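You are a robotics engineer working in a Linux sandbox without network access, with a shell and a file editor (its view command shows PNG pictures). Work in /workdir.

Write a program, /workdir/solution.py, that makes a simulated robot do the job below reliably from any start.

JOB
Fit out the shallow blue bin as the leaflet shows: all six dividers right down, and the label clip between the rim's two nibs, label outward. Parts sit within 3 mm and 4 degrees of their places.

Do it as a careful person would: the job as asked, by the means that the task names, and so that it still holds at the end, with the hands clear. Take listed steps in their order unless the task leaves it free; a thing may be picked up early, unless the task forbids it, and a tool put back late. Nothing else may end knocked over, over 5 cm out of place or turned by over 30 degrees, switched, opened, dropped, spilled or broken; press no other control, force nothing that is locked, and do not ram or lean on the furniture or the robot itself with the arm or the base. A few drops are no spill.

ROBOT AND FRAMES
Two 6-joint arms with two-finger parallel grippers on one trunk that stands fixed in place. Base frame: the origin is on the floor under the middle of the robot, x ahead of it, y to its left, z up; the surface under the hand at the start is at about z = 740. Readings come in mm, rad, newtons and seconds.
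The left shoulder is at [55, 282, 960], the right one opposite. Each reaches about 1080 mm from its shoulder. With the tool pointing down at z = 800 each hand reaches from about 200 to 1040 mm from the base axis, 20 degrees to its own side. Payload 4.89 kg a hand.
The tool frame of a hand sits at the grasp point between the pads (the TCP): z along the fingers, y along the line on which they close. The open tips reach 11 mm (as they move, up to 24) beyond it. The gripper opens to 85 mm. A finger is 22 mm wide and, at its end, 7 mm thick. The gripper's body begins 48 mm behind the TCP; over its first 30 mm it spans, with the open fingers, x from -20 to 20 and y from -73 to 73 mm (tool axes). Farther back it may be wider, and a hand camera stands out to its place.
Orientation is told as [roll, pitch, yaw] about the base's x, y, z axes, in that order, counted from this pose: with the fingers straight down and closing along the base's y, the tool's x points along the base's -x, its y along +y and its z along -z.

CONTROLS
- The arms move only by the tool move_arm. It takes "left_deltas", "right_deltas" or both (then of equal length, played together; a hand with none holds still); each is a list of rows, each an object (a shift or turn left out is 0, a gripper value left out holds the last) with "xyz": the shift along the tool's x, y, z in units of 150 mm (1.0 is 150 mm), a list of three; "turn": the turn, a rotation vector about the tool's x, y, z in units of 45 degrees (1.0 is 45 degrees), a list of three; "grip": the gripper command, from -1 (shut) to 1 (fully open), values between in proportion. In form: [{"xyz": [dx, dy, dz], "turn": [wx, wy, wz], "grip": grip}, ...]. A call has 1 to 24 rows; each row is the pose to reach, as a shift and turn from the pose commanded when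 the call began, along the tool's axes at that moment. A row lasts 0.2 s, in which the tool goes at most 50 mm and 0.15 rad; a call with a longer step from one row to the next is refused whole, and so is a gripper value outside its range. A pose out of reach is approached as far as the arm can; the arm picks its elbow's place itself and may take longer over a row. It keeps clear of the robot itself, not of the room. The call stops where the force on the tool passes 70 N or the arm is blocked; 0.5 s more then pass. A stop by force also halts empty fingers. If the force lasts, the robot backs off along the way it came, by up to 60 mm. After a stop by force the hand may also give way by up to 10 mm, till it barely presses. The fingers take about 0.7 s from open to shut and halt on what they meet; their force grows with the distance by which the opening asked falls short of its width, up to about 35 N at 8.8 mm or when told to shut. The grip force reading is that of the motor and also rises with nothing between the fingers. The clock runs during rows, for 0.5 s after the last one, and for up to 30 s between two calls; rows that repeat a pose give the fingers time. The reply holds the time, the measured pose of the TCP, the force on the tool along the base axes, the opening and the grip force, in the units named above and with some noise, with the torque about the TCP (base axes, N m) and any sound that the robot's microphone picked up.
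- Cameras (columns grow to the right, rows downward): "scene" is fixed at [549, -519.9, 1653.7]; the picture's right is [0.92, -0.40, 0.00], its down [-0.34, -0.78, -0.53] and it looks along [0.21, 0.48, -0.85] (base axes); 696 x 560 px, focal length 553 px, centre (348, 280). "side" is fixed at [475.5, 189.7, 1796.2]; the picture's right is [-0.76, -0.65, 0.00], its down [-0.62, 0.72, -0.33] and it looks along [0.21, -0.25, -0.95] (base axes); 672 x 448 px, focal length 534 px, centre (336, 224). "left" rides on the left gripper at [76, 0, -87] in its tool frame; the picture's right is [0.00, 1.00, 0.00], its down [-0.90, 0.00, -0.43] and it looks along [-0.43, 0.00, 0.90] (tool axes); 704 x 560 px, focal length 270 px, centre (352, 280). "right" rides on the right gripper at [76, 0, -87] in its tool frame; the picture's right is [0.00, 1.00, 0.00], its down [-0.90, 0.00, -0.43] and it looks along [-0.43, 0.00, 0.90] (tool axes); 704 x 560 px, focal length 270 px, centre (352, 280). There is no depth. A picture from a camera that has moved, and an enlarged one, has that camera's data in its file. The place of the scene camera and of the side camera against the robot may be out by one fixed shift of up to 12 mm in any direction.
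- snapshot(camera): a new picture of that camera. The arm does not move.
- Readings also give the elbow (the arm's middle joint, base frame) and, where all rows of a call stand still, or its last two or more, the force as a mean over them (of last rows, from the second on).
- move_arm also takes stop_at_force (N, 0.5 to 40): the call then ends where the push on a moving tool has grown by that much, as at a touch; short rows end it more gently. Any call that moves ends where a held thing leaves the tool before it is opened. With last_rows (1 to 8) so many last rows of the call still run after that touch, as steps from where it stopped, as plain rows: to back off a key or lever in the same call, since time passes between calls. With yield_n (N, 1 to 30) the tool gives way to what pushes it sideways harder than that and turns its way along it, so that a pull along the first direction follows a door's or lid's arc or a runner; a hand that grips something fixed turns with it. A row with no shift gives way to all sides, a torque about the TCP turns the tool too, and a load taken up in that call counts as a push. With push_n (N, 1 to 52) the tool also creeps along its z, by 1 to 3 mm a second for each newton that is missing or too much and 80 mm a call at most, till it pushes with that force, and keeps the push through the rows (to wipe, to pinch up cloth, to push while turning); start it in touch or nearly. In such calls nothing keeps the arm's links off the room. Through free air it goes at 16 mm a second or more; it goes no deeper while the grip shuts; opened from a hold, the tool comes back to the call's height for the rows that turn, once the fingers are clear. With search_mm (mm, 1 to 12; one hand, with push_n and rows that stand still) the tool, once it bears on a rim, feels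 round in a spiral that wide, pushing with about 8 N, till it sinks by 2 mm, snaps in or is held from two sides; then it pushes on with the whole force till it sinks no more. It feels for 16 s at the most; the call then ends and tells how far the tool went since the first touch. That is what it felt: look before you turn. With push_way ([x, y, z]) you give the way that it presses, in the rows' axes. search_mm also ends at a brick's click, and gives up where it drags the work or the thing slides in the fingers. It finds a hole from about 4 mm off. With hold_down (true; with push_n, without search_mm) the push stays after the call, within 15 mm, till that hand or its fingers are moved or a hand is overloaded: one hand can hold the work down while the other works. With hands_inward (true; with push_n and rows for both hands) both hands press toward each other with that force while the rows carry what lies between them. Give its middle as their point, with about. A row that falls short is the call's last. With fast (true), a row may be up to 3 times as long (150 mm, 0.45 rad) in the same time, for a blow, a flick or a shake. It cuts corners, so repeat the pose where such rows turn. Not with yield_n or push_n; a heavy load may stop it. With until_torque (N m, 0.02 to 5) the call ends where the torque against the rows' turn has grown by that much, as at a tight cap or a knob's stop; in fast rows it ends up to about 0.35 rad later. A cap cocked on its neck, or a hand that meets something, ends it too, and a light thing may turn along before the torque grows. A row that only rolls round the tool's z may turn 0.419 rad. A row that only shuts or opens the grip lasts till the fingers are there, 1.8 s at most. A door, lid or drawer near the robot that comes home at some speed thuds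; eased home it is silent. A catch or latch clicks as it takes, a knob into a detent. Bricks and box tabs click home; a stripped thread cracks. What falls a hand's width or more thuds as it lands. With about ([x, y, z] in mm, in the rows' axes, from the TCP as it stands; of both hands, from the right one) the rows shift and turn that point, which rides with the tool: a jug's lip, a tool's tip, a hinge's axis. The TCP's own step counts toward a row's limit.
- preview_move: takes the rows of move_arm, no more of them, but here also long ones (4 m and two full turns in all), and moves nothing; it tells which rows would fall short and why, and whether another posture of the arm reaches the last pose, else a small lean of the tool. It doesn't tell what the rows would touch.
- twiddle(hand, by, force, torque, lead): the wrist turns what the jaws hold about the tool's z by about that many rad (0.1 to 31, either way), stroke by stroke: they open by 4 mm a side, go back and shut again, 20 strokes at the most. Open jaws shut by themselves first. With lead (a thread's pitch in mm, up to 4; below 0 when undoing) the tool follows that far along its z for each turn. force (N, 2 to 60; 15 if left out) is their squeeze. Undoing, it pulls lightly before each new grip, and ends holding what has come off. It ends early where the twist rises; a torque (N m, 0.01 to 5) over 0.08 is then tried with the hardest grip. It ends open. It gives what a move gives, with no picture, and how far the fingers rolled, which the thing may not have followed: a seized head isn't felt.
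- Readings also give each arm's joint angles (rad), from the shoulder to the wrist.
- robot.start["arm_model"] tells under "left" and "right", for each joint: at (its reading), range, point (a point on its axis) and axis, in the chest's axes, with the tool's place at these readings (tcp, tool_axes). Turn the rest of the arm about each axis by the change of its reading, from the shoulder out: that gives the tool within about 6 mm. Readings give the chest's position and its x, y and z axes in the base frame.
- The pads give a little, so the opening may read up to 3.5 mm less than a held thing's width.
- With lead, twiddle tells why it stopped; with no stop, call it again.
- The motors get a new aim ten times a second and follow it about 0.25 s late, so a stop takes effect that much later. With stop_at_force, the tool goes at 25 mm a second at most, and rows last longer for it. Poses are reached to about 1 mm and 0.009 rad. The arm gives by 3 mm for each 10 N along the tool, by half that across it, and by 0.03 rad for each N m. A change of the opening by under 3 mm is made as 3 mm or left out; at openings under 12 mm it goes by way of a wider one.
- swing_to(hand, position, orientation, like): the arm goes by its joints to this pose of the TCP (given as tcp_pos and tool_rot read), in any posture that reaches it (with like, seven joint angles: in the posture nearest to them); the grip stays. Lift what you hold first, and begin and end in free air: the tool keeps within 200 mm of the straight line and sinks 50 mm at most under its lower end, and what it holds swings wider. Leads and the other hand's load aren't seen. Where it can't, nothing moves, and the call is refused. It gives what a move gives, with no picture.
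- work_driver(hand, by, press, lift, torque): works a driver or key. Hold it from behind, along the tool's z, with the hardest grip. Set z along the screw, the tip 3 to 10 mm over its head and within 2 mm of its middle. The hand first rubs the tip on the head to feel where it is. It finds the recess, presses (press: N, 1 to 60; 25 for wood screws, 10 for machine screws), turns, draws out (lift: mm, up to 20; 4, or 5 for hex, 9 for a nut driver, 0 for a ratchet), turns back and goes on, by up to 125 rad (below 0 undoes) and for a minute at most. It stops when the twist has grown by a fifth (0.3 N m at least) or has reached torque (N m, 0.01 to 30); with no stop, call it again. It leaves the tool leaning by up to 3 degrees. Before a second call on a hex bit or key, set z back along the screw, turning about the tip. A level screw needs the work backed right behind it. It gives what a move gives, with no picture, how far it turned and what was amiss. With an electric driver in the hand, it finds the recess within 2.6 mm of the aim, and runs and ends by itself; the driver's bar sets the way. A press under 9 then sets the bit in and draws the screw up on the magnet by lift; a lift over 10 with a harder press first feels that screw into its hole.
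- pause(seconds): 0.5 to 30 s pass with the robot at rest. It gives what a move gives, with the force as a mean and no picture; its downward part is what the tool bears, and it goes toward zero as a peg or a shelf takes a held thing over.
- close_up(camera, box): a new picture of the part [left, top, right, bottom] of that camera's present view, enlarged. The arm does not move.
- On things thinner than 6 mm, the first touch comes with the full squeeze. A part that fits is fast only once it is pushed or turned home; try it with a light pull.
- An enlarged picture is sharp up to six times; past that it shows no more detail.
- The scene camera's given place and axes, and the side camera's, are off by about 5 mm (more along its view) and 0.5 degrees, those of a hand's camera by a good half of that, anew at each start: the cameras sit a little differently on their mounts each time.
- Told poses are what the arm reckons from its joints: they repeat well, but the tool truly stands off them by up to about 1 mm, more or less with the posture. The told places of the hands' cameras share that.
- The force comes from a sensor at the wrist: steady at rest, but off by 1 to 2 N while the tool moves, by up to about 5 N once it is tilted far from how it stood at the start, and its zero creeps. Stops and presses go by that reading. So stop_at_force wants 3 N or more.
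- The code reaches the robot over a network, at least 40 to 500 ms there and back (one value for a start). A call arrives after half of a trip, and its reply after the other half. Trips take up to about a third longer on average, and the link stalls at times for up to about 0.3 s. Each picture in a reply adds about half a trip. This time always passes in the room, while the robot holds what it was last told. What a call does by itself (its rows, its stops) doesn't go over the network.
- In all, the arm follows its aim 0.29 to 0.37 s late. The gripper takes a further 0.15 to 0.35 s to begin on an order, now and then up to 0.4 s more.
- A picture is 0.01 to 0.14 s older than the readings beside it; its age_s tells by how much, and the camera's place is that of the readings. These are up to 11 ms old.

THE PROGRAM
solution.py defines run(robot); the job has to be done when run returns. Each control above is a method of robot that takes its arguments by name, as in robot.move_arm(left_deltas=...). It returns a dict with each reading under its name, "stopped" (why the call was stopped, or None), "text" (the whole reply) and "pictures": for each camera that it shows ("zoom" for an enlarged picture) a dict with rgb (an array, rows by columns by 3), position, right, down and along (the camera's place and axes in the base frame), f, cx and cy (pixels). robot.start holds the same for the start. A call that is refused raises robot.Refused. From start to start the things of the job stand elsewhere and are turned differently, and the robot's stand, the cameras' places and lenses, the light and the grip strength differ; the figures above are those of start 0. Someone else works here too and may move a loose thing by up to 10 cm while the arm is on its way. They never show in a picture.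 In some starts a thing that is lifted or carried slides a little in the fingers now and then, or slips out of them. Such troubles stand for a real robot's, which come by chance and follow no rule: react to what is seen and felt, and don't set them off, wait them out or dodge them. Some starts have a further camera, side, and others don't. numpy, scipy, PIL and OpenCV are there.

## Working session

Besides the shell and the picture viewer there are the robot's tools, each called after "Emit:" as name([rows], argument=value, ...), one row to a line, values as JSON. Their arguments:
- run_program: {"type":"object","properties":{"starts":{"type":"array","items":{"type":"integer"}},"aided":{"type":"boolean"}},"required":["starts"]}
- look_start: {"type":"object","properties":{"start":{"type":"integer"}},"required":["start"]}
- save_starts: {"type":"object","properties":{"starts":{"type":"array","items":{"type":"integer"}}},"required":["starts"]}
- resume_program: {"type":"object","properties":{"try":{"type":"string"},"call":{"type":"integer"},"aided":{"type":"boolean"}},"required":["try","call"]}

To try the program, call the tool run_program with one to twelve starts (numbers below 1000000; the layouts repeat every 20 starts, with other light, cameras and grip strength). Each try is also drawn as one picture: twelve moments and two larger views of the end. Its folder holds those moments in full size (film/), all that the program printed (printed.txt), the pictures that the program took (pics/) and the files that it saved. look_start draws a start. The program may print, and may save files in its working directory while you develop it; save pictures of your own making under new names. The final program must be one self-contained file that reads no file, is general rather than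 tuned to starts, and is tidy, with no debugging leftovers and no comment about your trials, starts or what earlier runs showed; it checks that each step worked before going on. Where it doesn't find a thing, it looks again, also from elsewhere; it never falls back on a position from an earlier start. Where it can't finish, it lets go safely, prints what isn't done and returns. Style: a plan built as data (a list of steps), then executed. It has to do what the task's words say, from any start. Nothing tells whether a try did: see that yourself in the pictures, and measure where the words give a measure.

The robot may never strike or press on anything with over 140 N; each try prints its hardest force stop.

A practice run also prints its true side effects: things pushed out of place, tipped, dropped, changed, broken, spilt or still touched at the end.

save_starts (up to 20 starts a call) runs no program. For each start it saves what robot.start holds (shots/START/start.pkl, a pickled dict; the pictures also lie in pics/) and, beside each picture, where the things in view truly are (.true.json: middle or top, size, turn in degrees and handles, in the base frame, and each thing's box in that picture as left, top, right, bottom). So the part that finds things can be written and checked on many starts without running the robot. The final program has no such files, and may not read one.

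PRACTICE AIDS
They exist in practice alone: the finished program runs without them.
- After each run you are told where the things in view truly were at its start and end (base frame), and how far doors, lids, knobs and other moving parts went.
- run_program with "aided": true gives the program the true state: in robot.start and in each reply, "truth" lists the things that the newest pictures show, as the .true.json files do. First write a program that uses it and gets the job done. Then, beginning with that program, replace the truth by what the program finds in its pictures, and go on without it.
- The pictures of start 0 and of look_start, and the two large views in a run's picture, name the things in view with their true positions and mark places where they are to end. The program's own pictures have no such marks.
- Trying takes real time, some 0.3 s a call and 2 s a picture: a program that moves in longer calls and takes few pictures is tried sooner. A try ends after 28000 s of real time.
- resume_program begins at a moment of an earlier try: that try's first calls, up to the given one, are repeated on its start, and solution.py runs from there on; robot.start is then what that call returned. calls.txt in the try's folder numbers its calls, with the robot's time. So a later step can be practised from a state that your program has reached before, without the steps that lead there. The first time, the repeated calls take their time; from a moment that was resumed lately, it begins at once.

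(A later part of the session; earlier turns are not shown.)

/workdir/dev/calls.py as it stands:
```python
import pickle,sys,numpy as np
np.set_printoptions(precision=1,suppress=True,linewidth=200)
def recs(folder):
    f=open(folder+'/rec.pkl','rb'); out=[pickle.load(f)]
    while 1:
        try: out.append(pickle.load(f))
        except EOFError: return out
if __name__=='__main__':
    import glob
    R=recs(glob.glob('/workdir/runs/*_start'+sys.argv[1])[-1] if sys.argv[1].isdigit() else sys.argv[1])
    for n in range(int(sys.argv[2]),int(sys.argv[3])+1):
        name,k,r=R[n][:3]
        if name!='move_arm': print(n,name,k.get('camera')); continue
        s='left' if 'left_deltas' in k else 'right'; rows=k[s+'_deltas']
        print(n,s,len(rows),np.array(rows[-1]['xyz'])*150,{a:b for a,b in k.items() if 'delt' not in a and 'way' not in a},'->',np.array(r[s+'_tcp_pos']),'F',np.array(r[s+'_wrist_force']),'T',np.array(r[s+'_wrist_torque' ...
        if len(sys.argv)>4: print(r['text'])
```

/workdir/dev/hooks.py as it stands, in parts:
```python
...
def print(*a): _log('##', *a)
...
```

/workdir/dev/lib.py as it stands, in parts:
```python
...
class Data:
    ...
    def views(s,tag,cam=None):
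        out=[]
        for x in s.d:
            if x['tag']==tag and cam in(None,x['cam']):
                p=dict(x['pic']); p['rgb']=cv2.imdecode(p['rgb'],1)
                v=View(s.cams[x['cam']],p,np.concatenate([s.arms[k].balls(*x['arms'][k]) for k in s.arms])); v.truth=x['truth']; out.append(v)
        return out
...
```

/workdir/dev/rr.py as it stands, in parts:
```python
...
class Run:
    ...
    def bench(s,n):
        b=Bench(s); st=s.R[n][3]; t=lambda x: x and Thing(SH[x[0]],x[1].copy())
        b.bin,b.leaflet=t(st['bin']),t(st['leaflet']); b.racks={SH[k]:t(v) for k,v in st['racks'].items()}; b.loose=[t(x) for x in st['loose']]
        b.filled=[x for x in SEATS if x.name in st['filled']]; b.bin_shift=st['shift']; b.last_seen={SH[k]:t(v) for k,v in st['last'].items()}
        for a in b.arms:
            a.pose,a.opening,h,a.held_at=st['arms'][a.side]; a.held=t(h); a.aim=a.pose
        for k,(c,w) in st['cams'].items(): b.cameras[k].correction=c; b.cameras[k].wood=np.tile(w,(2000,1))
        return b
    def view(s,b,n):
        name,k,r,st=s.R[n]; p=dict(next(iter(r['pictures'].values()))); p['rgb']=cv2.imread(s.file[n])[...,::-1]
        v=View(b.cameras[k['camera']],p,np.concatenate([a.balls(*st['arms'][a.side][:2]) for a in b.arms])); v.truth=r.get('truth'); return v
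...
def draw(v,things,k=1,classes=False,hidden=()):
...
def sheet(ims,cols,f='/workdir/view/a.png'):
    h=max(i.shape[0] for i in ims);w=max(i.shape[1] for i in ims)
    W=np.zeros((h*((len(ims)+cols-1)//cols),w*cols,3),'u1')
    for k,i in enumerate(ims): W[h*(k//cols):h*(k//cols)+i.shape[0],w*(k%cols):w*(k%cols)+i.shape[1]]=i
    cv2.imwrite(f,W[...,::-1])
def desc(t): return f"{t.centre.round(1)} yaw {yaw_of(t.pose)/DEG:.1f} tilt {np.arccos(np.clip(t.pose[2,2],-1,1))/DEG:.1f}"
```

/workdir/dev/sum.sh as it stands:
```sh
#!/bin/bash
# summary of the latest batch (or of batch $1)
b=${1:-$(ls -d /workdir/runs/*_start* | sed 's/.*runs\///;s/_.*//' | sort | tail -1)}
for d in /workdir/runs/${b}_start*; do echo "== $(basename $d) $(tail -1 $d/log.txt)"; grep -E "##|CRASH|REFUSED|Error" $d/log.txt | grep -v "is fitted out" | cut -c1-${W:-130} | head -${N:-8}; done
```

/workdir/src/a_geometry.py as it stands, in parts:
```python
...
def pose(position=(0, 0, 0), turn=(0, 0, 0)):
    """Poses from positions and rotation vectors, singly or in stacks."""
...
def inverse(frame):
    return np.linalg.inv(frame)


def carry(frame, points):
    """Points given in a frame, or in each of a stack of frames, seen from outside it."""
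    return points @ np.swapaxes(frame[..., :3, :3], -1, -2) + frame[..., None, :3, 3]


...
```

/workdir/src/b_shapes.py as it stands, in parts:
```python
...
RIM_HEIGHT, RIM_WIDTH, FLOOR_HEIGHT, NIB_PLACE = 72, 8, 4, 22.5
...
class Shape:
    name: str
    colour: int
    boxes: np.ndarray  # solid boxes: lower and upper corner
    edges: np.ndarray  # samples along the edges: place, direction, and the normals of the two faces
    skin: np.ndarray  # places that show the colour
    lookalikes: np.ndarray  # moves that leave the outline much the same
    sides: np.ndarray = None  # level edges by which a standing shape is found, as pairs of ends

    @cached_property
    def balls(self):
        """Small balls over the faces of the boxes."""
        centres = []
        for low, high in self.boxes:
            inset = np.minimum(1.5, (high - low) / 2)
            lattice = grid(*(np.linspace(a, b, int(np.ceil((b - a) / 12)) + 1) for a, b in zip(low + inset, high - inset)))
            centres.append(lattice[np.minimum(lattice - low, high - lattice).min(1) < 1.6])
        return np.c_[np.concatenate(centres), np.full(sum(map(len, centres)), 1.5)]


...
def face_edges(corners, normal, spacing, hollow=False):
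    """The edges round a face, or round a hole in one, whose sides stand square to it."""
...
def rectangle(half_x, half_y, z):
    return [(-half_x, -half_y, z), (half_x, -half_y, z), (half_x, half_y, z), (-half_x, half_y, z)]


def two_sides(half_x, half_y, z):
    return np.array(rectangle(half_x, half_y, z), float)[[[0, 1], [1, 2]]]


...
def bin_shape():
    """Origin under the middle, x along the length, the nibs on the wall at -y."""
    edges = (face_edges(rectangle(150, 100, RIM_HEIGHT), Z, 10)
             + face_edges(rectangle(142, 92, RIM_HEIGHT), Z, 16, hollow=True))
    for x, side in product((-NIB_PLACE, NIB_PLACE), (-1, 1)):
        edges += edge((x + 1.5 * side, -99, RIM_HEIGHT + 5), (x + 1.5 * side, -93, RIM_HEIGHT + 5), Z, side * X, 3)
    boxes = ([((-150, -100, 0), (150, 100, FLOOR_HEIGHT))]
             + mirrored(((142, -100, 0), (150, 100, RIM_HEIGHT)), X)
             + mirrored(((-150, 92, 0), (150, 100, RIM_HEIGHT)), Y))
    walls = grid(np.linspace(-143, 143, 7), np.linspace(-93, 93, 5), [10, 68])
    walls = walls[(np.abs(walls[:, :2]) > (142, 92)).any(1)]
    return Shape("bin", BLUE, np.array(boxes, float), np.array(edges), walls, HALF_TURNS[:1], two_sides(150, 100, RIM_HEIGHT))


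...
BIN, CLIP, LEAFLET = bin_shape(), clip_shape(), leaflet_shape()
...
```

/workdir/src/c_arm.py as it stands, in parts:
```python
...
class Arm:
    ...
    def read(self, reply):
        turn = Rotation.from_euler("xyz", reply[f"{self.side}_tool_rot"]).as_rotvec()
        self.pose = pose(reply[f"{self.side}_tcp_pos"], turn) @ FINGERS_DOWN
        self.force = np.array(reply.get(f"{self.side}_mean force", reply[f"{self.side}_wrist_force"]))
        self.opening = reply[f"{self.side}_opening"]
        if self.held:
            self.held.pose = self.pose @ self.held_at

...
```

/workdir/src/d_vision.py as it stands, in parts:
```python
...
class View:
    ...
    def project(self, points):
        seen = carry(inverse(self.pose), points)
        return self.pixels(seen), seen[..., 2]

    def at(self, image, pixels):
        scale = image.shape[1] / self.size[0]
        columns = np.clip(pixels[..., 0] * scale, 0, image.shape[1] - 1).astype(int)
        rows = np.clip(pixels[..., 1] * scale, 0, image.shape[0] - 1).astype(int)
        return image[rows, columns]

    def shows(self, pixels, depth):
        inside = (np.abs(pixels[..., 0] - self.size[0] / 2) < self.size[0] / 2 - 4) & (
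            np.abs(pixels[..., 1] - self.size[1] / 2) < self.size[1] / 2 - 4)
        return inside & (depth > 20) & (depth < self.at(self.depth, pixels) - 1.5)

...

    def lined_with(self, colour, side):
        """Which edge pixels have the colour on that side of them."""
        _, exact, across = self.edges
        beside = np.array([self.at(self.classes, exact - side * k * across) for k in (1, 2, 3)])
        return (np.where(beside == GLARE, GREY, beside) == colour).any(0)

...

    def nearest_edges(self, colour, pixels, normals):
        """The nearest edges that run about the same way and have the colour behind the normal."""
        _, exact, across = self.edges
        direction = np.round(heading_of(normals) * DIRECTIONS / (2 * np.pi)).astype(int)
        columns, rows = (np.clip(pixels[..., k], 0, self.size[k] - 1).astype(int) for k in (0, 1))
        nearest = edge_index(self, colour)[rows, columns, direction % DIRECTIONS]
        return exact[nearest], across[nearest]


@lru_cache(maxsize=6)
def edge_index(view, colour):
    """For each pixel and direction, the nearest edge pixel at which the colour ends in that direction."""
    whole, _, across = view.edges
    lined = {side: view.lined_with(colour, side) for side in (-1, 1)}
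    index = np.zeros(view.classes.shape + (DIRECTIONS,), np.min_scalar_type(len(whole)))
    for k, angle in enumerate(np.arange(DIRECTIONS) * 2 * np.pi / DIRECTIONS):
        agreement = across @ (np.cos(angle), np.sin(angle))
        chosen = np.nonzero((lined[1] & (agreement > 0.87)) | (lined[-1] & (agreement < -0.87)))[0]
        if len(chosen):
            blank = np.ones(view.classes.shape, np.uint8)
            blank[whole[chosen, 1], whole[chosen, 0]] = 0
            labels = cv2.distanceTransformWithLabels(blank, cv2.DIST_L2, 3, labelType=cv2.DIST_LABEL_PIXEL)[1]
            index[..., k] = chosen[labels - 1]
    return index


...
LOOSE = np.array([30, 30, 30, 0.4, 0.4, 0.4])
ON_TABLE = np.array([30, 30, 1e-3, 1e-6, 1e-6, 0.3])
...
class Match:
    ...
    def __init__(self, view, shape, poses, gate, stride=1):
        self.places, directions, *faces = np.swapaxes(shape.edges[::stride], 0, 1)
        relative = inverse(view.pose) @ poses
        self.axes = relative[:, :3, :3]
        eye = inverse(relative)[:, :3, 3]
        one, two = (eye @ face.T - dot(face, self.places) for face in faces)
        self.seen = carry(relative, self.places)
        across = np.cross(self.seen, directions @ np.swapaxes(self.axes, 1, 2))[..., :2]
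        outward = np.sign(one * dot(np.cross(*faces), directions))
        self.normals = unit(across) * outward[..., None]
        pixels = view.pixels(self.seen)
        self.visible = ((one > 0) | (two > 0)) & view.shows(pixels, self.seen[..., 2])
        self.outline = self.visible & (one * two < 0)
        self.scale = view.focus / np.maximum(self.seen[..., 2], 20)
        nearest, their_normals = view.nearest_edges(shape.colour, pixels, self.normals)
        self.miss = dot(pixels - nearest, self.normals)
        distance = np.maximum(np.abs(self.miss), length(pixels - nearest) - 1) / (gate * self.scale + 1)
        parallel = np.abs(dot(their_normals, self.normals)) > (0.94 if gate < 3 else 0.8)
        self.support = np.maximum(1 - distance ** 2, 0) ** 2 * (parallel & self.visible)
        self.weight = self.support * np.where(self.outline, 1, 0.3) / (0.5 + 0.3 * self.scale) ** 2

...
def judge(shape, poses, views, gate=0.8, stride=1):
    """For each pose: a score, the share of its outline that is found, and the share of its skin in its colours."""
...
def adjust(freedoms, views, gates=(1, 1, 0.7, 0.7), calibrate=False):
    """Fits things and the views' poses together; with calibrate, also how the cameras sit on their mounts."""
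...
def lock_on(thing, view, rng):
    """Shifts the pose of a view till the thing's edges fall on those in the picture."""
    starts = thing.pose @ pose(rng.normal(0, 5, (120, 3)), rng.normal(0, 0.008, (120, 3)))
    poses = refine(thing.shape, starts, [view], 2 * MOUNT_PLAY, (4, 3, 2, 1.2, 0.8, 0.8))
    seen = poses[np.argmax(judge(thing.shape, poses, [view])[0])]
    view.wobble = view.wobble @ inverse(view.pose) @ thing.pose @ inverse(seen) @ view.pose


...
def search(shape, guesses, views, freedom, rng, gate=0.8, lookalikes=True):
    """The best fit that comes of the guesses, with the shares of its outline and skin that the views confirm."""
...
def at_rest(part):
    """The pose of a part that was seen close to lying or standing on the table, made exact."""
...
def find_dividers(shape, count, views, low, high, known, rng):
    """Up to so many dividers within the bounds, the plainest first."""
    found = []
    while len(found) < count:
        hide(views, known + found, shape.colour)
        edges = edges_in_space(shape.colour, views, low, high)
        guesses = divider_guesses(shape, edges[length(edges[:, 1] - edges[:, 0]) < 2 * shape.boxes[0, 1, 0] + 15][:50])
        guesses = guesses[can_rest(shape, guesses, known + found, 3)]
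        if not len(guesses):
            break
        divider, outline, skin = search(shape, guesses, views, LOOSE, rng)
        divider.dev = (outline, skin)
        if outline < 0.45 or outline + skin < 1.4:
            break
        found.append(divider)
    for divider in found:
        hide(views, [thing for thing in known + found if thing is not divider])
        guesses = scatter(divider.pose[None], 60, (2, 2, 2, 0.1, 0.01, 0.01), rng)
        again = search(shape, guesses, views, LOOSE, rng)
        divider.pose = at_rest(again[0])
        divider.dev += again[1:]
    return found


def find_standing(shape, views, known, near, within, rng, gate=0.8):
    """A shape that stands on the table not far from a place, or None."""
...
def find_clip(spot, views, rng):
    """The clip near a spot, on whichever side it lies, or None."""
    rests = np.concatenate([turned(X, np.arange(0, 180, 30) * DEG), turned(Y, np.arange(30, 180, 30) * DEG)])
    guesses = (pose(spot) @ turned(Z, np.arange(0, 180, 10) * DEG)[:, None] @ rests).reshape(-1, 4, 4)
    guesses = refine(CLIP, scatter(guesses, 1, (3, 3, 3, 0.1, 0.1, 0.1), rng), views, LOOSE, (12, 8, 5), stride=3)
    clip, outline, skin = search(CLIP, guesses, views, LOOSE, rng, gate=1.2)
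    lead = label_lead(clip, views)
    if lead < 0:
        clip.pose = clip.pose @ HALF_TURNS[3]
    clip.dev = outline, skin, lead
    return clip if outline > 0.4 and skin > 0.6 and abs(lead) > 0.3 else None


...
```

Emit:
run_program(starts=[40,41,42,43,44,45,46,47,49,50], aided=true)

```text
start 40: the program ran to its end; ended at 652 s after 291 calls; force stops 0; side effects: none; picture: runs/010_start40/film.png
truly, at the start (base frame, mm): shallow kitting bin middle [764.0, 69.0, 778.0], turned 167.0 degrees; long divider middle [742.0, 244.0, 770.0], turned -2.0 degrees; long divider middle [760.0, 292.0, 774.0], turned 0.0 degrees; short divider middle [760.0, -175.0, 774.0], turned 0.0 degrees; short divider middle [760.0, -225.0, 774.0], turned 0.0 degrees; short divider middle [760.0, -275.0, 774.0], turned 0.0 degrees; short divider middle [760.0, -325.0, 774.0], turned 0.0 degrees; label clip middle [681.0, 415.0, 756.0], turned 86.0 degrees
truly, at the end (base frame, mm): shallow kitting bin middle [765.0, 70.0, 778.0], turned 167.0 degrees; long divider middle [772.0, 100.0, 774.0], turned -13.0 degrees; long divider middle [758.0, 40.0, 774.0], turned -13.0 degrees; short divider middle [848.0, 50.0, 774.0], turned 77.0 degrees; short divider middle [792.0, 63.0, 774.0], turned -103.0 degrees; short divider middle [737.0, 76.0, 774.0], turned 77.0 degrees; short divider middle [682.0, 90.0, 774.0], turned 77.0 degrees; label clip middle [788.0, 163.0, 799.0], turned 167.0 degrees

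start 41: the program ran to its end; ended at 497 s after 250 calls; force stops 0; side effects: none; picture: runs/010_start41/film.png
truly, at the start (base frame, mm): shallow kitting bin middle [855.0, 113.0, 778.0], turned 25.0 degrees; long divider middle [888.0, 426.0, 770.0], turned -6.0 degrees; long divider middle [860.0, 342.0, 774.0], turned 0.0 degrees; short divider middle [860.0, -125.0, 774.0], turned 0.0 degrees; short divider middle [860.0, -175.0, 774.0], turned 0.0 degrees; short divider middle [860.0, -225.0, 774.0], turned 0.0 degrees; short divider middle [860.0, -275.0, 774.0], turned 0.0 degrees; label clip middle [697.0, 408.0, 756.0], turned 158.0 degrees
truly, at the end (base frame, mm): shallow kitting bin middle [856.0, 111.0, 778.0], turned 25.0 degrees; long divider middle [844.0, 139.0, 774.0], turned 25.0 degrees; long divider middle [870.0, 83.0, 774.0], turned 25.0 degrees; short divider middle [779.0, 76.0, 774.0], turned 114.0 degrees; short divider middle [830.0, 99.0, 774.0], turned 114.0 degrees; short divider middle [883.0, 122.0, 774.0], turned 115.0 degrees; short divider middle [934.0, 146.0, 774.0], turned 115.0 degrees; label clip middle [897.0, 24.0, 799.0], turned 24.0 degrees

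start 42: the program ran to its end; ended at 1659 s after 838 calls; force stops 0; side effects: none; picture: runs/010_start42/film.png
truly, at the start (base frame, mm): shallow kitting bin middle [880.0, 67.0, 778.0], turned -45.0 degrees; long divider middle [808.0, 382.0, 770.0], turned 14.0 degrees; long divider middle [837.0, 255.0, 765.0], turned 0.0 degrees; short divider middle [860.0, -175.0, 774.0], turned 0.0 degrees; short divider middle [860.0, -225.0, 774.0], turned 0.0 degrees; short divider middle [860.0, -275.0, 774.0], turned 0.0 degrees; short divider middle [860.0, -325.0, 774.0], turned 0.0 degrees; label clip middle [791.0, 471.0, 756.0], turned 43.0 degrees
truly, at the end (base frame, mm): shallow kitting bin middle [877.0, 57.0, 778.0], turned -43.0 degrees; long divider middle [855.0, 34.0, 774.0], turned 137.0 degrees; long divider middle [897.0, 80.0, 774.0], turned -43.0 degrees; short divider middle [814.0, 115.0, 774.0], turned -133.0 degrees; short divider middle [856.0, 76.0, 774.0], turned -133.0 degrees; short divider middle [897.0, 37.0, 774.0], turned -133.0 degrees; short divider middle [999.0, -301.0, 770.0], turned -132.0 degrees; label clip middle [791.0, 471.0, 756.0], turned 43.0 degrees

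start 43: the program ran to its end; ended at 483 s after 274 calls; force stops 0; side effects: none; picture: runs/010_start43/film.png
truly, at the start (base frame, mm): shallow kitting bin middle [834.0, 37.0, 778.0], turned -2.0 degrees; long divider middle [810.0, 298.0, 774.0], turned 0.0 degrees; long divider middle [799.0, 179.0, 770.0], turned -1.0 degrees; short divider middle [810.0, -225.0, 774.0], turned 0.0 degrees; short divider middle [810.0, -275.0, 774.0], turned 0.0 degrees; short divider middle [810.0, -325.0, 774.0], turned 0.0 degrees; short divider middle [810.0, -375.0, 774.0], turned 0.0 degrees; label clip middle [825.0, 385.0, 756.0], turned 151.0 degrees
truly, at the end (base frame, mm): shallow kitting bin middle [819.0, 24.0, 778.0], turned -13.0 degrees; long divider middle [826.0, 55.0, 774.0], turned -13.0 degrees; long divider middle [812.0, -5.0, 774.0], turned -13.0 degrees; short divider middle [736.0, 45.0, 774.0], turned 77.0 degrees; short divider middle [791.0, 31.0, 774.0], turned 77.0 degrees; short divider middle [846.0, 19.0, 774.0], turned -103.0 degrees; short divider middle [901.0, 5.0, 774.0], turned -103.0 degrees; label clip middle [797.0, -69.0, 799.0], turned -13.0 degrees

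start 44: the program ran to its end; ended at 1267 s after 624 calls; force stops 0; side effects: none; picture: runs/010_start44/film.png
truly, at the start (base frame, mm): shallow kitting bin middle [908.0, 114.0, 778.0], turned -179.0 degrees; long divider middle [830.0, 429.0, 770.0], turned 10.0 degrees; long divider middle [882.0, 285.0, 770.0], turned 9.0 degrees; short divider middle [860.0, -125.0, 774.0], turned 0.0 degrees; short divider middle [860.0, -175.0, 774.0], turned 0.0 degrees; short divider middle [860.0, -225.0, 774.0], turned 0.0 degrees; short divider middle [860.0, -275.0, 774.0], turned 0.0 degrees; label clip middle [740.0, 607.0, 756.0], turned -77.0 degrees
truly, at the end (base frame, mm): shallow kitting bin middle [910.0, 112.0, 778.0], turned -180.0 degrees; long divider middle [911.0, 81.0, 774.0], turned 0.0 degrees; long divider middle [910.0, 143.0, 774.0], turned 0.0 degrees; short divider middle [996.0, 112.0, 774.0], turned 90.0 degrees; short divider middle [939.0, 112.0, 774.0], turned 90.0 degrees; short divider middle [825.0, 112.0, 774.0], turned 90.0 degrees; short divider middle [882.0, 112.0, 774.0], turned 90.0 degrees; label clip middle [910.0, 209.0, 799.0], turned 180.0 degrees

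start 45: the program ran to its end; ended at 547 s after 331 calls; force stops 0; side effects: none; picture: runs/010_start45/film.png
truly, at the start (base frame, mm): shallow kitting bin middle [750.0, 25.0, 778.0], turned -81.0 degrees; long divider middle [803.0, 333.0, 770.0], turned 3.0 degrees; long divider middle [810.0, 242.0, 774.0], turned 0.0 degrees; short divider middle [810.0, -225.0, 774.0], turned 0.0 degrees; short divider middle [810.0, -275.0, 774.0], turned 0.0 degrees; short divider middle [810.0, -325.0, 774.0], turned 0.0 degrees; short divider middle [810.0, -375.0, 774.0], turned 0.0 degrees; label clip middle [779.0, 424.0, 756.0], turned -5.0 degrees
truly, at the end (base frame, mm): shallow kitting bin middle [750.0, 22.0, 778.0], turned -82.0 degrees; long divider middle [781.0, 26.0, 774.0], turned -82.0 degrees; long divider middle [720.0, 18.0, 774.0], turned -82.0 degrees; short divider middle [889.0, -169.0, 741.0], turned 1.0 degrees; short divider middle [810.0, -275.0, 774.0], turned 0.0 degrees; short divider middle [810.0, -325.0, 774.0], turned 0.0 degrees; short divider middle [810.0, -375.0, 774.0], turned 0.0 degrees; label clip middle [779.0, 424.0, 756.0], turned -5.0 degrees

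start 46: the program ran to its end; ended at 519 s after 249 calls; force stops 0; side effects: none; picture: runs/010_start46/film.png
truly, at the start (base frame, mm): shallow kitting bin middle [873.0, 84.0, 778.0], turned -143.0 degrees; long divider middle [860.0, 398.0, 774.0], turned 0.0 degrees; long divider middle [928.0, 286.0, 741.0], turned 18.0 degrees; short divider middle [860.0, -125.0, 774.0], turned 0.0 degrees; short divider middle [860.0, -175.0, 774.0], turned 0.0 degrees; short divider middle [860.0, -225.0, 774.0], turned 0.0 degrees; short divider middle [860.0, -275.0, 774.0], turned 0.0 degrees; label clip middle [827.0, 485.0, 756.0], turned -81.0 degrees
truly, at the end (base frame, mm): shallow kitting bin middle [873.0, 85.0, 778.0], turned -142.0 degrees; long divider middle [854.0, 110.0, 774.0], turned 38.0 degrees; long divider middle [893.0, 61.0, 774.0], turned 38.0 degrees; short divider middle [941.0, 138.0, 774.0], turned -52.0 degrees; short divider middle [896.0, 103.0, 774.0], turned -52.0 degrees; short divider middle [851.0, 67.0, 774.0], turned -52.0 degrees; short divider middle [806.0, 33.0, 774.0], turned -52.0 degrees; label clip middle [815.0, 161.0, 799.0], turned -142.0 degrees

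start 47: the program ran to its end; ended at 648 s after 267 calls; force stops 0; side effects: none; picture: runs/010_start47/film.png
truly, at the start (base frame, mm): shallow kitting bin middle [702.0, 75.0, 778.0], turned 12.0 degrees; long divider middle [788.0, 378.0, 770.0], turned -5.0 degrees; long divider middle [742.0, 234.0, 770.0], turned 2.0 degrees; short divider middle [710.0, -175.0, 774.0], turned 0.0 degrees; short divider middle [710.0, -225.0, 774.0], turned 0.0 degrees; short divider middle [710.0, -275.0, 774.0], turned 0.0 degrees; short divider middle [710.0, -325.0, 774.0], turned 0.0 degrees; label clip middle [598.0, 463.0, 756.0], turned -21.0 degrees
truly, at the end (base frame, mm): shallow kitting bin middle [703.0, 74.0, 778.0], turned 12.0 degrees; long divider middle [696.0, 104.0, 774.0], turned 12.0 degrees; long divider middle [709.0, 43.0, 774.0], turned 12.0 degrees; short divider middle [619.0, 56.0, 774.0], turned -78.0 degrees; short divider middle [675.0, 68.0, 774.0], turned -78.0 degrees; short divider middle [730.0, 80.0, 774.0], turned -78.0 degrees; short divider middle [786.0, 91.0, 774.0], turned -78.0 degrees; label clip middle [723.0, -20.0, 799.0], turned 12.0 degrees

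start 49: the program ran to its end; ended at 406 s after 211 calls; force stops 0; side effects: none; picture: runs/010_start49/film.png
truly, at the start (base frame, mm): shallow kitting bin middle [708.0, 66.0, 778.0], turned -18.0 degrees; long divider middle [710.0, 348.0, 774.0], turned 0.0 degrees; long divider middle [712.0, 246.0, 770.0], turned 1.0 degrees; short divider middle [710.0, -175.0, 774.0], turned 0.0 degrees; short divider middle [710.0, -225.0, 774.0], turned 0.0 degrees; short divider middle [710.0, -275.0, 774.0], turned 0.0 degrees; short divider middle [710.0, -325.0, 774.0], turned 0.0 degrees; label clip middle [551.0, 296.0, 756.0], turned 99.0 degrees
truly, at the end (base frame, mm): shallow kitting bin middle [708.0, 66.0, 778.0], turned -18.0 degrees; long divider middle [718.0, 95.0, 774.0], turned -18.0 degrees; long divider middle [699.0, 36.0, 774.0], turned -18.0 degrees; short divider middle [627.0, 91.0, 774.0], turned 72.0 degrees; short divider middle [681.0, 74.0, 774.0], turned 72.0 degrees; short divider middle [735.0, 57.0, 774.0], turned 73.0 degrees; short divider middle [789.0, 40.0, 774.0], turned 72.0 degrees; label clip middle [679.0, -26.0, 799.0], turned -17.0 degrees

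start 50: the program ran to its end; ended at 651 s after 281 calls; force stops 0; side effects: none; picture: runs/010_start50/film.png
truly, at the start (base frame, mm): shallow kitting bin middle [808.0, 21.0, 778.0], turned 115.0 degrees; long divider middle [760.0, 298.0, 774.0], turned 0.0 degrees; long divider middle [773.0, 219.0, 770.0], turned 0.0 degrees; short divider middle [760.0, -225.0, 774.0], turned 0.0 degrees; short divider middle [760.0, -275.0, 774.0], turned 0.0 degrees; short divider middle [760.0, -325.0, 774.0], turned 0.0 degrees; short divider middle [760.0, -375.0, 774.0], turned 0.0 degrees; label clip middle [732.0, 364.0, 756.0], turned -145.0 degrees
truly, at the end (base frame, mm): shallow kitting bin middle [808.0, 21.0, 778.0], turned 115.0 degrees; long divider middle [780.0, 8.0, 774.0], turned -65.0 degrees; long divider middle [836.0, 34.0, 774.0], turned -65.0 degrees; short divider middle [844.0, -56.0, 774.0], turned 25.0 degrees; short divider middle [771.0, 98.0, 774.0], turned -154.0 degrees; short divider middle [820.0, -5.0, 774.0], turned -154.0 degrees; short divider middle [795.0, 47.0, 774.0], turned 26.0 degrees; label clip middle [895.0, 62.0, 799.0], turned 116.0 degrees
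```

```bash
cd /workdir; N=14 dev/sum.sh
```

```text
== 010_start40 291 cpu 33 s, 270 MB
 18 ## measure the bin and find its nibs: the pictures of the bin do not agree
 32 ## measure the bin and find its nibs: the pictures of the bin do not agree
 46 ## measure the bin and find its nibs: the pictures of the bin do not agree
171 ## fit short divider 2: the right hand has no clear way
235 ## fit label clip: the label clip slipped out of the fingers
== 010_start41 250 cpu 26 s, 257 MB
193 ## fit label clip: the label clip is not where it was seen
== 010_start42 838 cpu 90 s, 288 MB
 18 ## measure the bin and find its nibs: the pictures of the bin do not agree
 32 ## measure the bin and find its nibs: the pictures of the bin do not agree
119 ## fit long divider 2: the long divider did not go down into its place
128 ## fit long divider 2: the long divider did not go down into its place
163 ## fit short divider 1: the short divider did not go down into its place
171 ## fit short divider 1: the short divider cannot be seated as it is held
225 ## fit short divider 2: the short divider did not go down into its place
242 ## fit short divider 2: the short divider cannot be seated as it is held
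275 ## fit short divider 2: the short divider did not go down into its place
283 ## fit short divider 2: the short divider did not go down into its place
291 ## fit short divider 2: the short divider did not go down into its place
299 ## fit short divider 2: the short divider did not go down into its place
303 ## fit short divider 2: the bin does not show
357 ## fit short divider 3: the short divider did not go down into its place
== 010_start43 274 cpu 30 s, 262 MB
184 ## fit short divider 4: the short divider did not go down into its place
198 ## fit short divider 4: the short divider did not go down into its place
211 ## fit short divider 4: the short divider did not go down into its place
232 ## fit label clip: the label clip is not where it was seen
== 010_start44 624 cpu 54 s, 261 MB
164 ## fit short divider 3: the short divider slipped out of the fingers
198 ## fit short divider 4: the short divider is not where it was seen
261 ## fit short divider 4: no short divider is to be found
318 ## fit short divider 4: no short divider is to be found
377 ## fit short divider 4: no short divider is to be found
403 ## fit short divider 4: the short divider slipped out of the fingers
466 ## fit short divider 4: no short divider is to be found
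524 ## fit short divider 4: no short divider is to be found
== 010_start45 331 cpu 35 s, 244 MB
 18 ## measure the bin and find its nibs: the pictures of the bin do not agree
 32 ## measure the bin and find its nibs: the pictures of the bin do not agree
127 ## fit long divider 2: the long divider did not go down into its place
165 ## fit short divider 1: the short divider did not go down into its place
177 ## fit short divider 1: the short divider did not go down into its place
186 ## fit short divider 1: the short divider did not go down into its place
203 ## fit short divider 1: the short divider did not go down into its place
213 ## fit short divider 1: the short divider did not go down into its place
233 ## fit short divider 1: the short divider did not go down into its place
243 ## fit short divider 1: the short divider did not go down into its place
260 ## fit short divider 1: the short divider did not go down into its place
281 ## fit short divider 1: the short divider did not go down into its place
291 ## fit short divider 1: the short divider did not go down into its place
312 ## fit short divider 1: the short divider did not go down into its place
== 010_start46 249 cpu 28 s, 259 MB
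== 010_start47 267 cpu 32 s, 270 MB
 76 ## fit long divider 2: the long divider slipped out of the fingers
134 ## fit short divider 1: the short divider did not go down into its place
224 ## fit label clip: the label clip is not where it was seen
== 010_start49 211 cpu 27 s, 255 MB
== 010_start50 281 cpu 32 s, 262 MB
116 ## fit short divider 2: the short divider slipped out of the fingers
133 ## fit short divider 2: the short divider cannot be seated as it is held
241 ## fit label clip: the label clip slipped out of the fingers
```

```bash
cd /workdir && cat > dev/u1.py <<'E'
from rr import *
for n in sys.argv[1:]:
    R=Run(n); b=R.bench(R.pics[len(R.start['pictures'])+5]); ks=R.pics[len(R.start['pictures']):][:6]; views=[R.view(b,k) for k in ks]
    tr=[t for t in views[0].truth if 'bin' in t['name']][0]
    b.bin = find_standing(BIN, views, [], b.bin.centre, 200, b.rng, gate=4) or b.bin
    print(n,desc(b.bin),tr['centre'],tr['yaw'])
    for v in views: lock_on(b.bin,v,b.rng)
    print(' ',np.array([judge(BIN,b.bin.pose[None],[v])[1][0] for v in views]),[v.wobble[:3,3].round(0).tolist() for v in views])
    adjust({b.bin:ON_TABLE},views,calibrate=True)
    print(' ',np.array([judge(BIN,b.bin.pose[None],[v])[1][0] for v in views]),desc(b.bin),[b.cameras[k].correction[:3,3] for k in('left','right')])
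    k=np.argsort([judge(BIN,b.bin.pose[None],[v])[1][0] for v in views])
    sheet([draw(views[j],[b.bin],1.2) for j in k[:2]],2)
E
cd dev && python u1.py 41 43 42 45 40
```

```text
41 [854.3 111.6 740. ] yaw 25.4 tilt 0.0 [855.0, 113.0, 778.0] 25.0
  [0.9 0.9 0.9 0.8 0.8 0.9] [[1.0, -1.0, -1.0], [-0.0, 1.0, 0.0], [-2.0, 1.0, 1.0], [1.0, 0.0, -8.0], [1.0, 0.0, -7.0], [3.0, -2.0, -8.0]]
  [0.9 0.9 0.9 0.8 0.8 0.9] [854.9 113.1 740. ] yaw 25.5 tilt 0.0 [array([1.1, 0.3, 0.5]), array([ 1.9,  0. , -6.9])]
43 [835.4  37.7 740. ] yaw -2.4 tilt 0.0 [834.0, 37.0, 778.0] -2.0
  [0.9 0.9 0.9 0.9 0.9 0.9] [[-3.0, 1.0, -4.0], [1.0, 0.0, -3.0], [2.0, -2.0, -5.0], [6.0, -1.0, -7.0], [6.0, 1.0, -6.0], [3.0, 3.0, -5.0]]
  [0.9 0.9 0.9 0.9 0.9 0.9] [834.1  36.4 740. ] yaw -1.8 tilt 0.0 [array([-1.9, -0.9, -4. ]), array([ 2.9,  0.6, -7. ])]
42 [877.5  66.2 740. ] yaw -44.2 tilt 0.0 [880.0, 67.0, 778.0] -45.0
  [0.8 0.8 0.7 0.9 0.9 0.9] [[3.0, -3.0, 3.0], [-2.0, -1.0, -4.0], [0.0, 1.0, -8.0], [-1.0, 0.0, 2.0], [-0.0, 0.0, 2.0], [2.0, 2.0, 2.0]]
  [0.5 0.8 0.4 0.9 0.9 0.9] [877.4  66.2 740. ] yaw -44.5 tilt 0.0 [array([ 1.7, -0.5, -4.2]), array([-0.3,  0.7,  1.9])]
45 [750.6  25.  740. ] yaw -81.1 tilt 0.0 [750.0, 25.0, 778.0] -81.0
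  [0.9 0.9 0.8 0.9 0.8 0.9] [[-2.0, 3.0, 6.0], [-4.0, 14.0, -4.0], [-3.0, 1.0, 6.0], [-2.0, 0.0, -4.0], [0.0, -3.0, -12.0], [-1.0, 2.0, -2.0]]
  [0.9 0.6 0.8 0.9 0.5 0.9] [751.1  23.5 740. ] yaw -81.3 tilt 0.0 [array([-1.4,  1.9,  5.9]), array([-1.8,  2.1, -3.7])]
40 [765.7  68.9 740. ] yaw 167.1 tilt 0.0 [764.0, 69.0, 778.0] 167.0
  [0.9 0.8 0.8 0.7 0.9 0.9] [[0.0, 2.0, -2.0], [0.0, 2.0, -1.0], [1.0, 8.0, -5.0], [-1.0, 4.0, 0.0], [-5.0, 6.0, -11.0], [-1.0, 2.0, -0.0]]
  [0.9 0.8 0.4 0.7 0.4 0.9] [766.6  69.9 740. ] yaw 167.1 tilt 0.0 [array([ 2.1,  3.6, -1.3]), array([ 0.4,  0.9, -0.9])]
```

View /workdir/view/a.png

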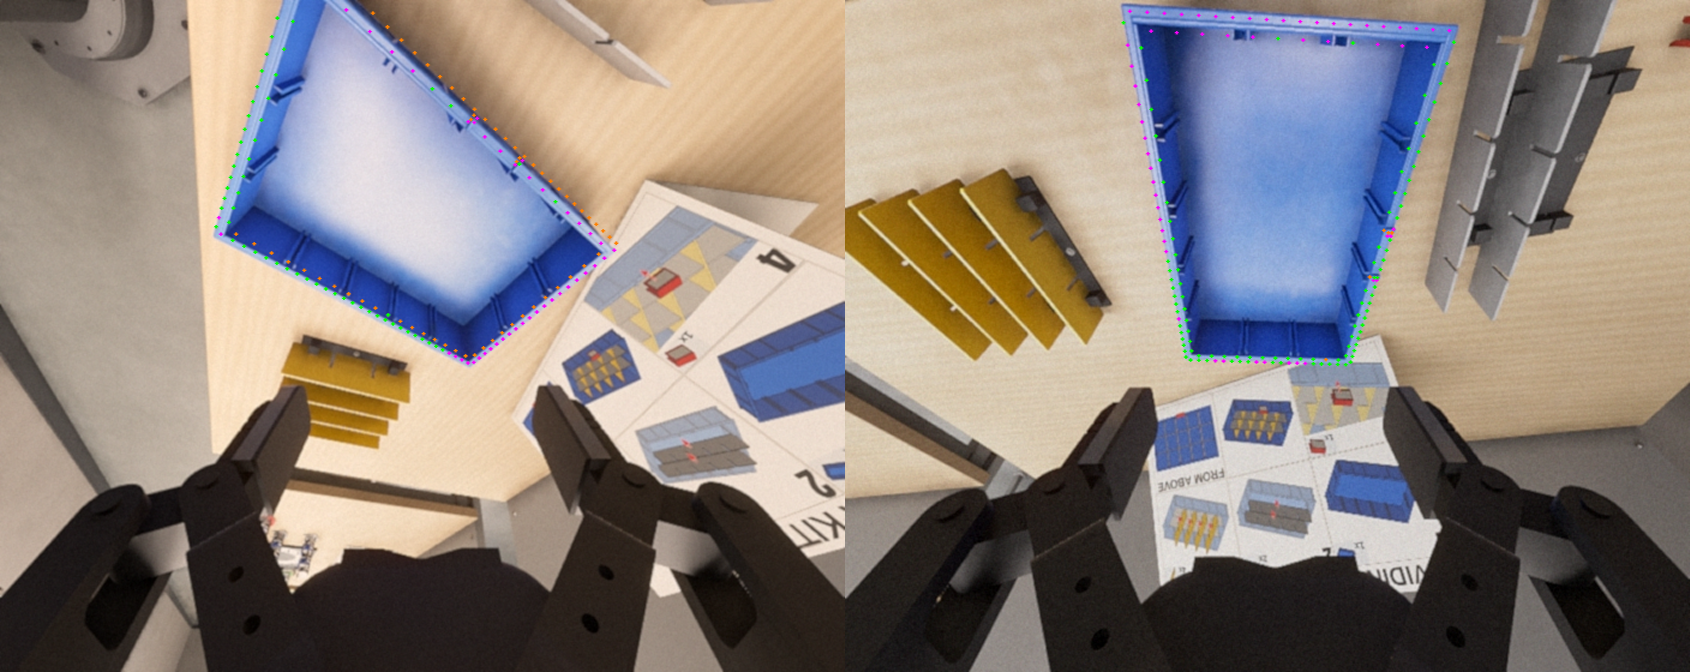

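```bash
cd /workdir/dev && cat > u2.py <<'E'
from rr import *
R=Run(49); ims=[]
ks=[k for k in R.pics if R.R[k][0]=='close_up' and k>50][::7][:2]
for k in ks:
    b=R.bench(k+3); v=R.view(b,k)
    eye=(inverse(b.bin.pose)@v.pose)[:3,3]; print(eye)
    s=np.sign(eye[1]); 
    # unwrap the near long wall at y=+-100
    xs,zs=np.meshgrid(np.arange(-155,155,.25),np.arange(85,-12,-.25))
    px,_=v.project(carry(b.bin.pose,np.stack([xs,0*xs+100*s,zs],-1)))
    im=cv2.remap(v.rgb,px.astype('f4')-.5,None,cv2.INTER_CUBIC); im=np.clip(im*1.7,0,255).astype('u1')
    for z in(72,66,0,4): im[int((85-z)*4),::12]=255
    ims.append(im)
sheet(ims,1)
E
python u2.py
```

```text
[-174.6   27.7  203.5]
[-304.1 -245.8  413.3]
```

View /workdir/view/a.png

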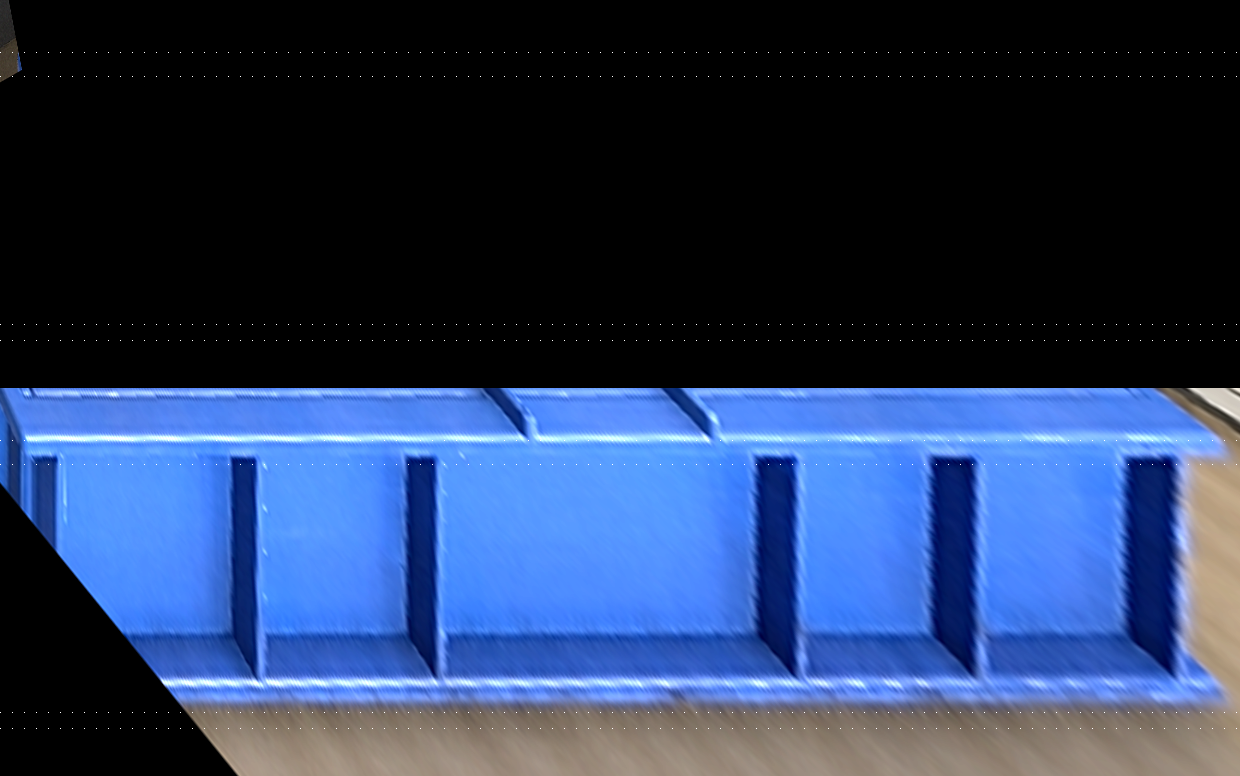

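```bash
cd /workdir && python - <<'E'
p='/workdir/src/b_shapes.py'; s=open(p).read()
a=s.index('    edges = (face_edges(rectangle(150, 100, RIM_HEIGHT), Z, 10)'); b=s.index('    boxes = ([((-150, -100, 0)')
s=s[:a]+'''    edges = face_edges(rectangle(149.8, 99.8, RIM_HEIGHT), Z, 10) + face_edges(rectangle(149.8, 99.8, 7), -Z, 10)
'''+s[b:]
s=s.replace("two_sides(150, 100, RIM_HEIGHT))","two_sides(150, 100, RIM_HEIGHT), bare=True)")
s=s.replace('''as pairs of ends

''','''as pairs of ends
    bare: bool = False  # whether only its outline against other colours is to be matched

''')
open(p,'w').write(s)
p='/workdir/src/d_vision.py'; s=open(p).read()
s=s.replace('''    def lined_with(self, colour, side):
        """Which edge pixels have the colour on that side of them."""
        _, exact, across = self.edges
        beside = np.array([self.at(self.classes, exact - side * k * across) for k in (1, 2, 3)])''','''    def lined_with(self, colour, side, steps=(1, 2, 3)):
        """Which edge pixels have the colour on that side of them."""
        _, exact, across = self.edges
        beside = np.array([self.at(self.classes, exact - side * k * across) for k in steps])''')
s=s.replace("def nearest_edges(self, colour, pixels, normals):","def nearest_edges(self, shape, pixels, normals):")
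s=s.replace("have the colour behind the normal","have the shape's colour behind the normal")
s=s.replace("edge_index(self, colour)[","edge_index(self, shape.colour, shape.bare)[")
s=s.replace("def edge_index(view, colour):","def edge_index(view, colour, bare):")
s=s.replace("lined = {side: view.lined_with(colour, side) for side in (-1, 1)}","lined = {side: view.lined_with(colour, side) & ~(bare & view.lined_with(colour, -side, (3, 4))) for side in (-1, 1)}")
s=s.replace("view.nearest_edges(shape.colour, pixels","view.nearest_edges(shape, pixels")
s=s.replace("self.visible = ((one > 0) | (two > 0)) & view.shows(pixels, self.seen[..., 2])","facing = one * two < 0 if shape.bare else (one > 0) | (two > 0)\n        self.visible = facing & view.shows(pixels, self.seen[..., 2])")
s=s.replace("        divider.dev = (outline, skin)\n","").replace("""        again = search(shape, guesses, views, LOOSE, rng)
        divider.pose = at_rest(again[0])
        divider.dev += again[1:]
""","""        divider.pose = at_rest(search(shape, guesses, views, LOOSE, rng)[0])
""").replace("    clip.dev = outline, skin, lead\n","")
open(p,'w').write(s)
E
cd dev; sed -i "s/^    print(' ',np.array(\[judge(BIN,b.bin.pose\[None\],\[v\])\[1\]\[0\] for v in views\]),\[v.wobble.*$//" u1.py; sed -i "s/^for n in/np.set_printoptions(precision=2)\nfor n in/" u1.py; python u1.py 41 43 44 46 47 49 50 42 45 40
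```

```text
41 [854.4 111.8 740. ] yaw 25.4 tilt 0.0 [855.0, 113.0, 778.0] 25.0
  [0.96 0.91 0.94 0.73 0.8  0.98] [855.2 112.9 740. ] yaw 25.4 tilt 0.0 [array([0.85, 0.6 , 0.84]), array([-0.01, -1.59, -7.56])]
43 [838.3  37.6 740. ] yaw 177.8 tilt 0.0 [834.0, 37.0, 778.0] -2.0
  [0.96 0.86 0.96 0.84 0.87 0.98] [834.3  36.2 740. ] yaw 178.1 tilt 0.0 [array([-1.83, -1.07, -3.74]), array([ 1.6 , -1.04, -7.51])]
44 [906.9 115.2 740. ] yaw -179.3 tilt 0.0 [908.0, 114.0, 778.0] -179.0
  [0.97 0.98 0.98 0.76 0.73 0.9 ] [909.  114.1 740. ] yaw -179.2 tilt 0.0 [array([-1.05,  0.07, -1.33]), array([-1.41,  0.09,  4.74])]
46 [873.5  82.3 740. ] yaw -142.9 tilt 0.0 [873.0, 84.0, 778.0] -143.0
  [0.97 0.95 0.97 0.97 0.97 0.97] [872.1  83.4 740. ] yaw -142.8 tilt 0.0 [array([-0.51,  0.01, -2.26]), array([4.17, 0.97, 0.4 ])]
47 [704.7  74.7 740. ] yaw 12.1 tilt 0.0 [702.0, 75.0, 778.0] 12.0
  [0.99 0.97 0.96 0.93 0.96 0.98] [703.9  74.2 740. ] yaw 11.7 tilt 0.0 [array([-1.89, -0.73, -0.25]), array([ 0.45, -1.66, -1.03])]
49 [708.5  64.6 740. ] yaw -17.3 tilt 0.0 [708.0, 66.0, 778.0] -18.0
  [0.98 0.98 0.92 0.96 0.95 0.98] [708.8  64.9 740. ] yaw -17.7 tilt 0.0 [array([-0.88,  0.98, -5.15]), array([1.72, 2.55, 3.35])]
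50 [807.4  22.9 740. ] yaw 115.4 tilt 0.0 [808.0, 21.0, 778.0] 115.0
  [0.95 0.97 0.83 0.97 0.95 0.97] [807.3  21.6 740. ] yaw 115.5 tilt 0.0 [array([ 1.18,  2.59, -6.31]), array([-1.3 ,  2.07,  1.14])]
42 [877.2  67.5 740. ] yaw 135.2 tilt 0.0 [880.0, 67.0, 778.0] -45.0
  [0.81 0.73 0.35 0.95 0.97 0.99] [880.8  66.8 740. ] yaw 135.6 tilt 0.0 [array([-1.09, -4.86,  3.01]), array([-1.03,  3.04,  4.23])]
45 [750.6  25.4 740. ] yaw 99.0 tilt 0.0 [750.0, 25.0, 778.0] -81.0
  [0.91 0.61 0.8  0.97 0.71 0.92] [750.9  23.8 740. ] yaw 98.7 tilt 0.0 [array([-1.38,  2.04,  5.91]), array([-2.27,  0.89, -2.51])]
40 [765.8  69.  740. ] yaw 167.0 tilt 0.0 [764.0, 69.0, 778.0] 167.0
  [0.95 0.82 0.59 0.76 0.76 0.96] [765.4  69.1 740. ] yaw 167.0 tilt 0.0 [array([ 0.99,  1.44, -1.72]), array([-1.13,  1.71,  0.09])]
```

```bash
cd /workdir/dev; cat >> u1.py <<'E'
    IM=globals().get('IM',[])+[draw(views[k[0]],[b.bin],0.8),draw(views[k[0]],[b.bin],0.8,True)]
sheet(IM[::2]+IM[1::2],len(IM)//2)
E
python u1.py 42 45 40 >/dev/null
```

```text
(no output)
```

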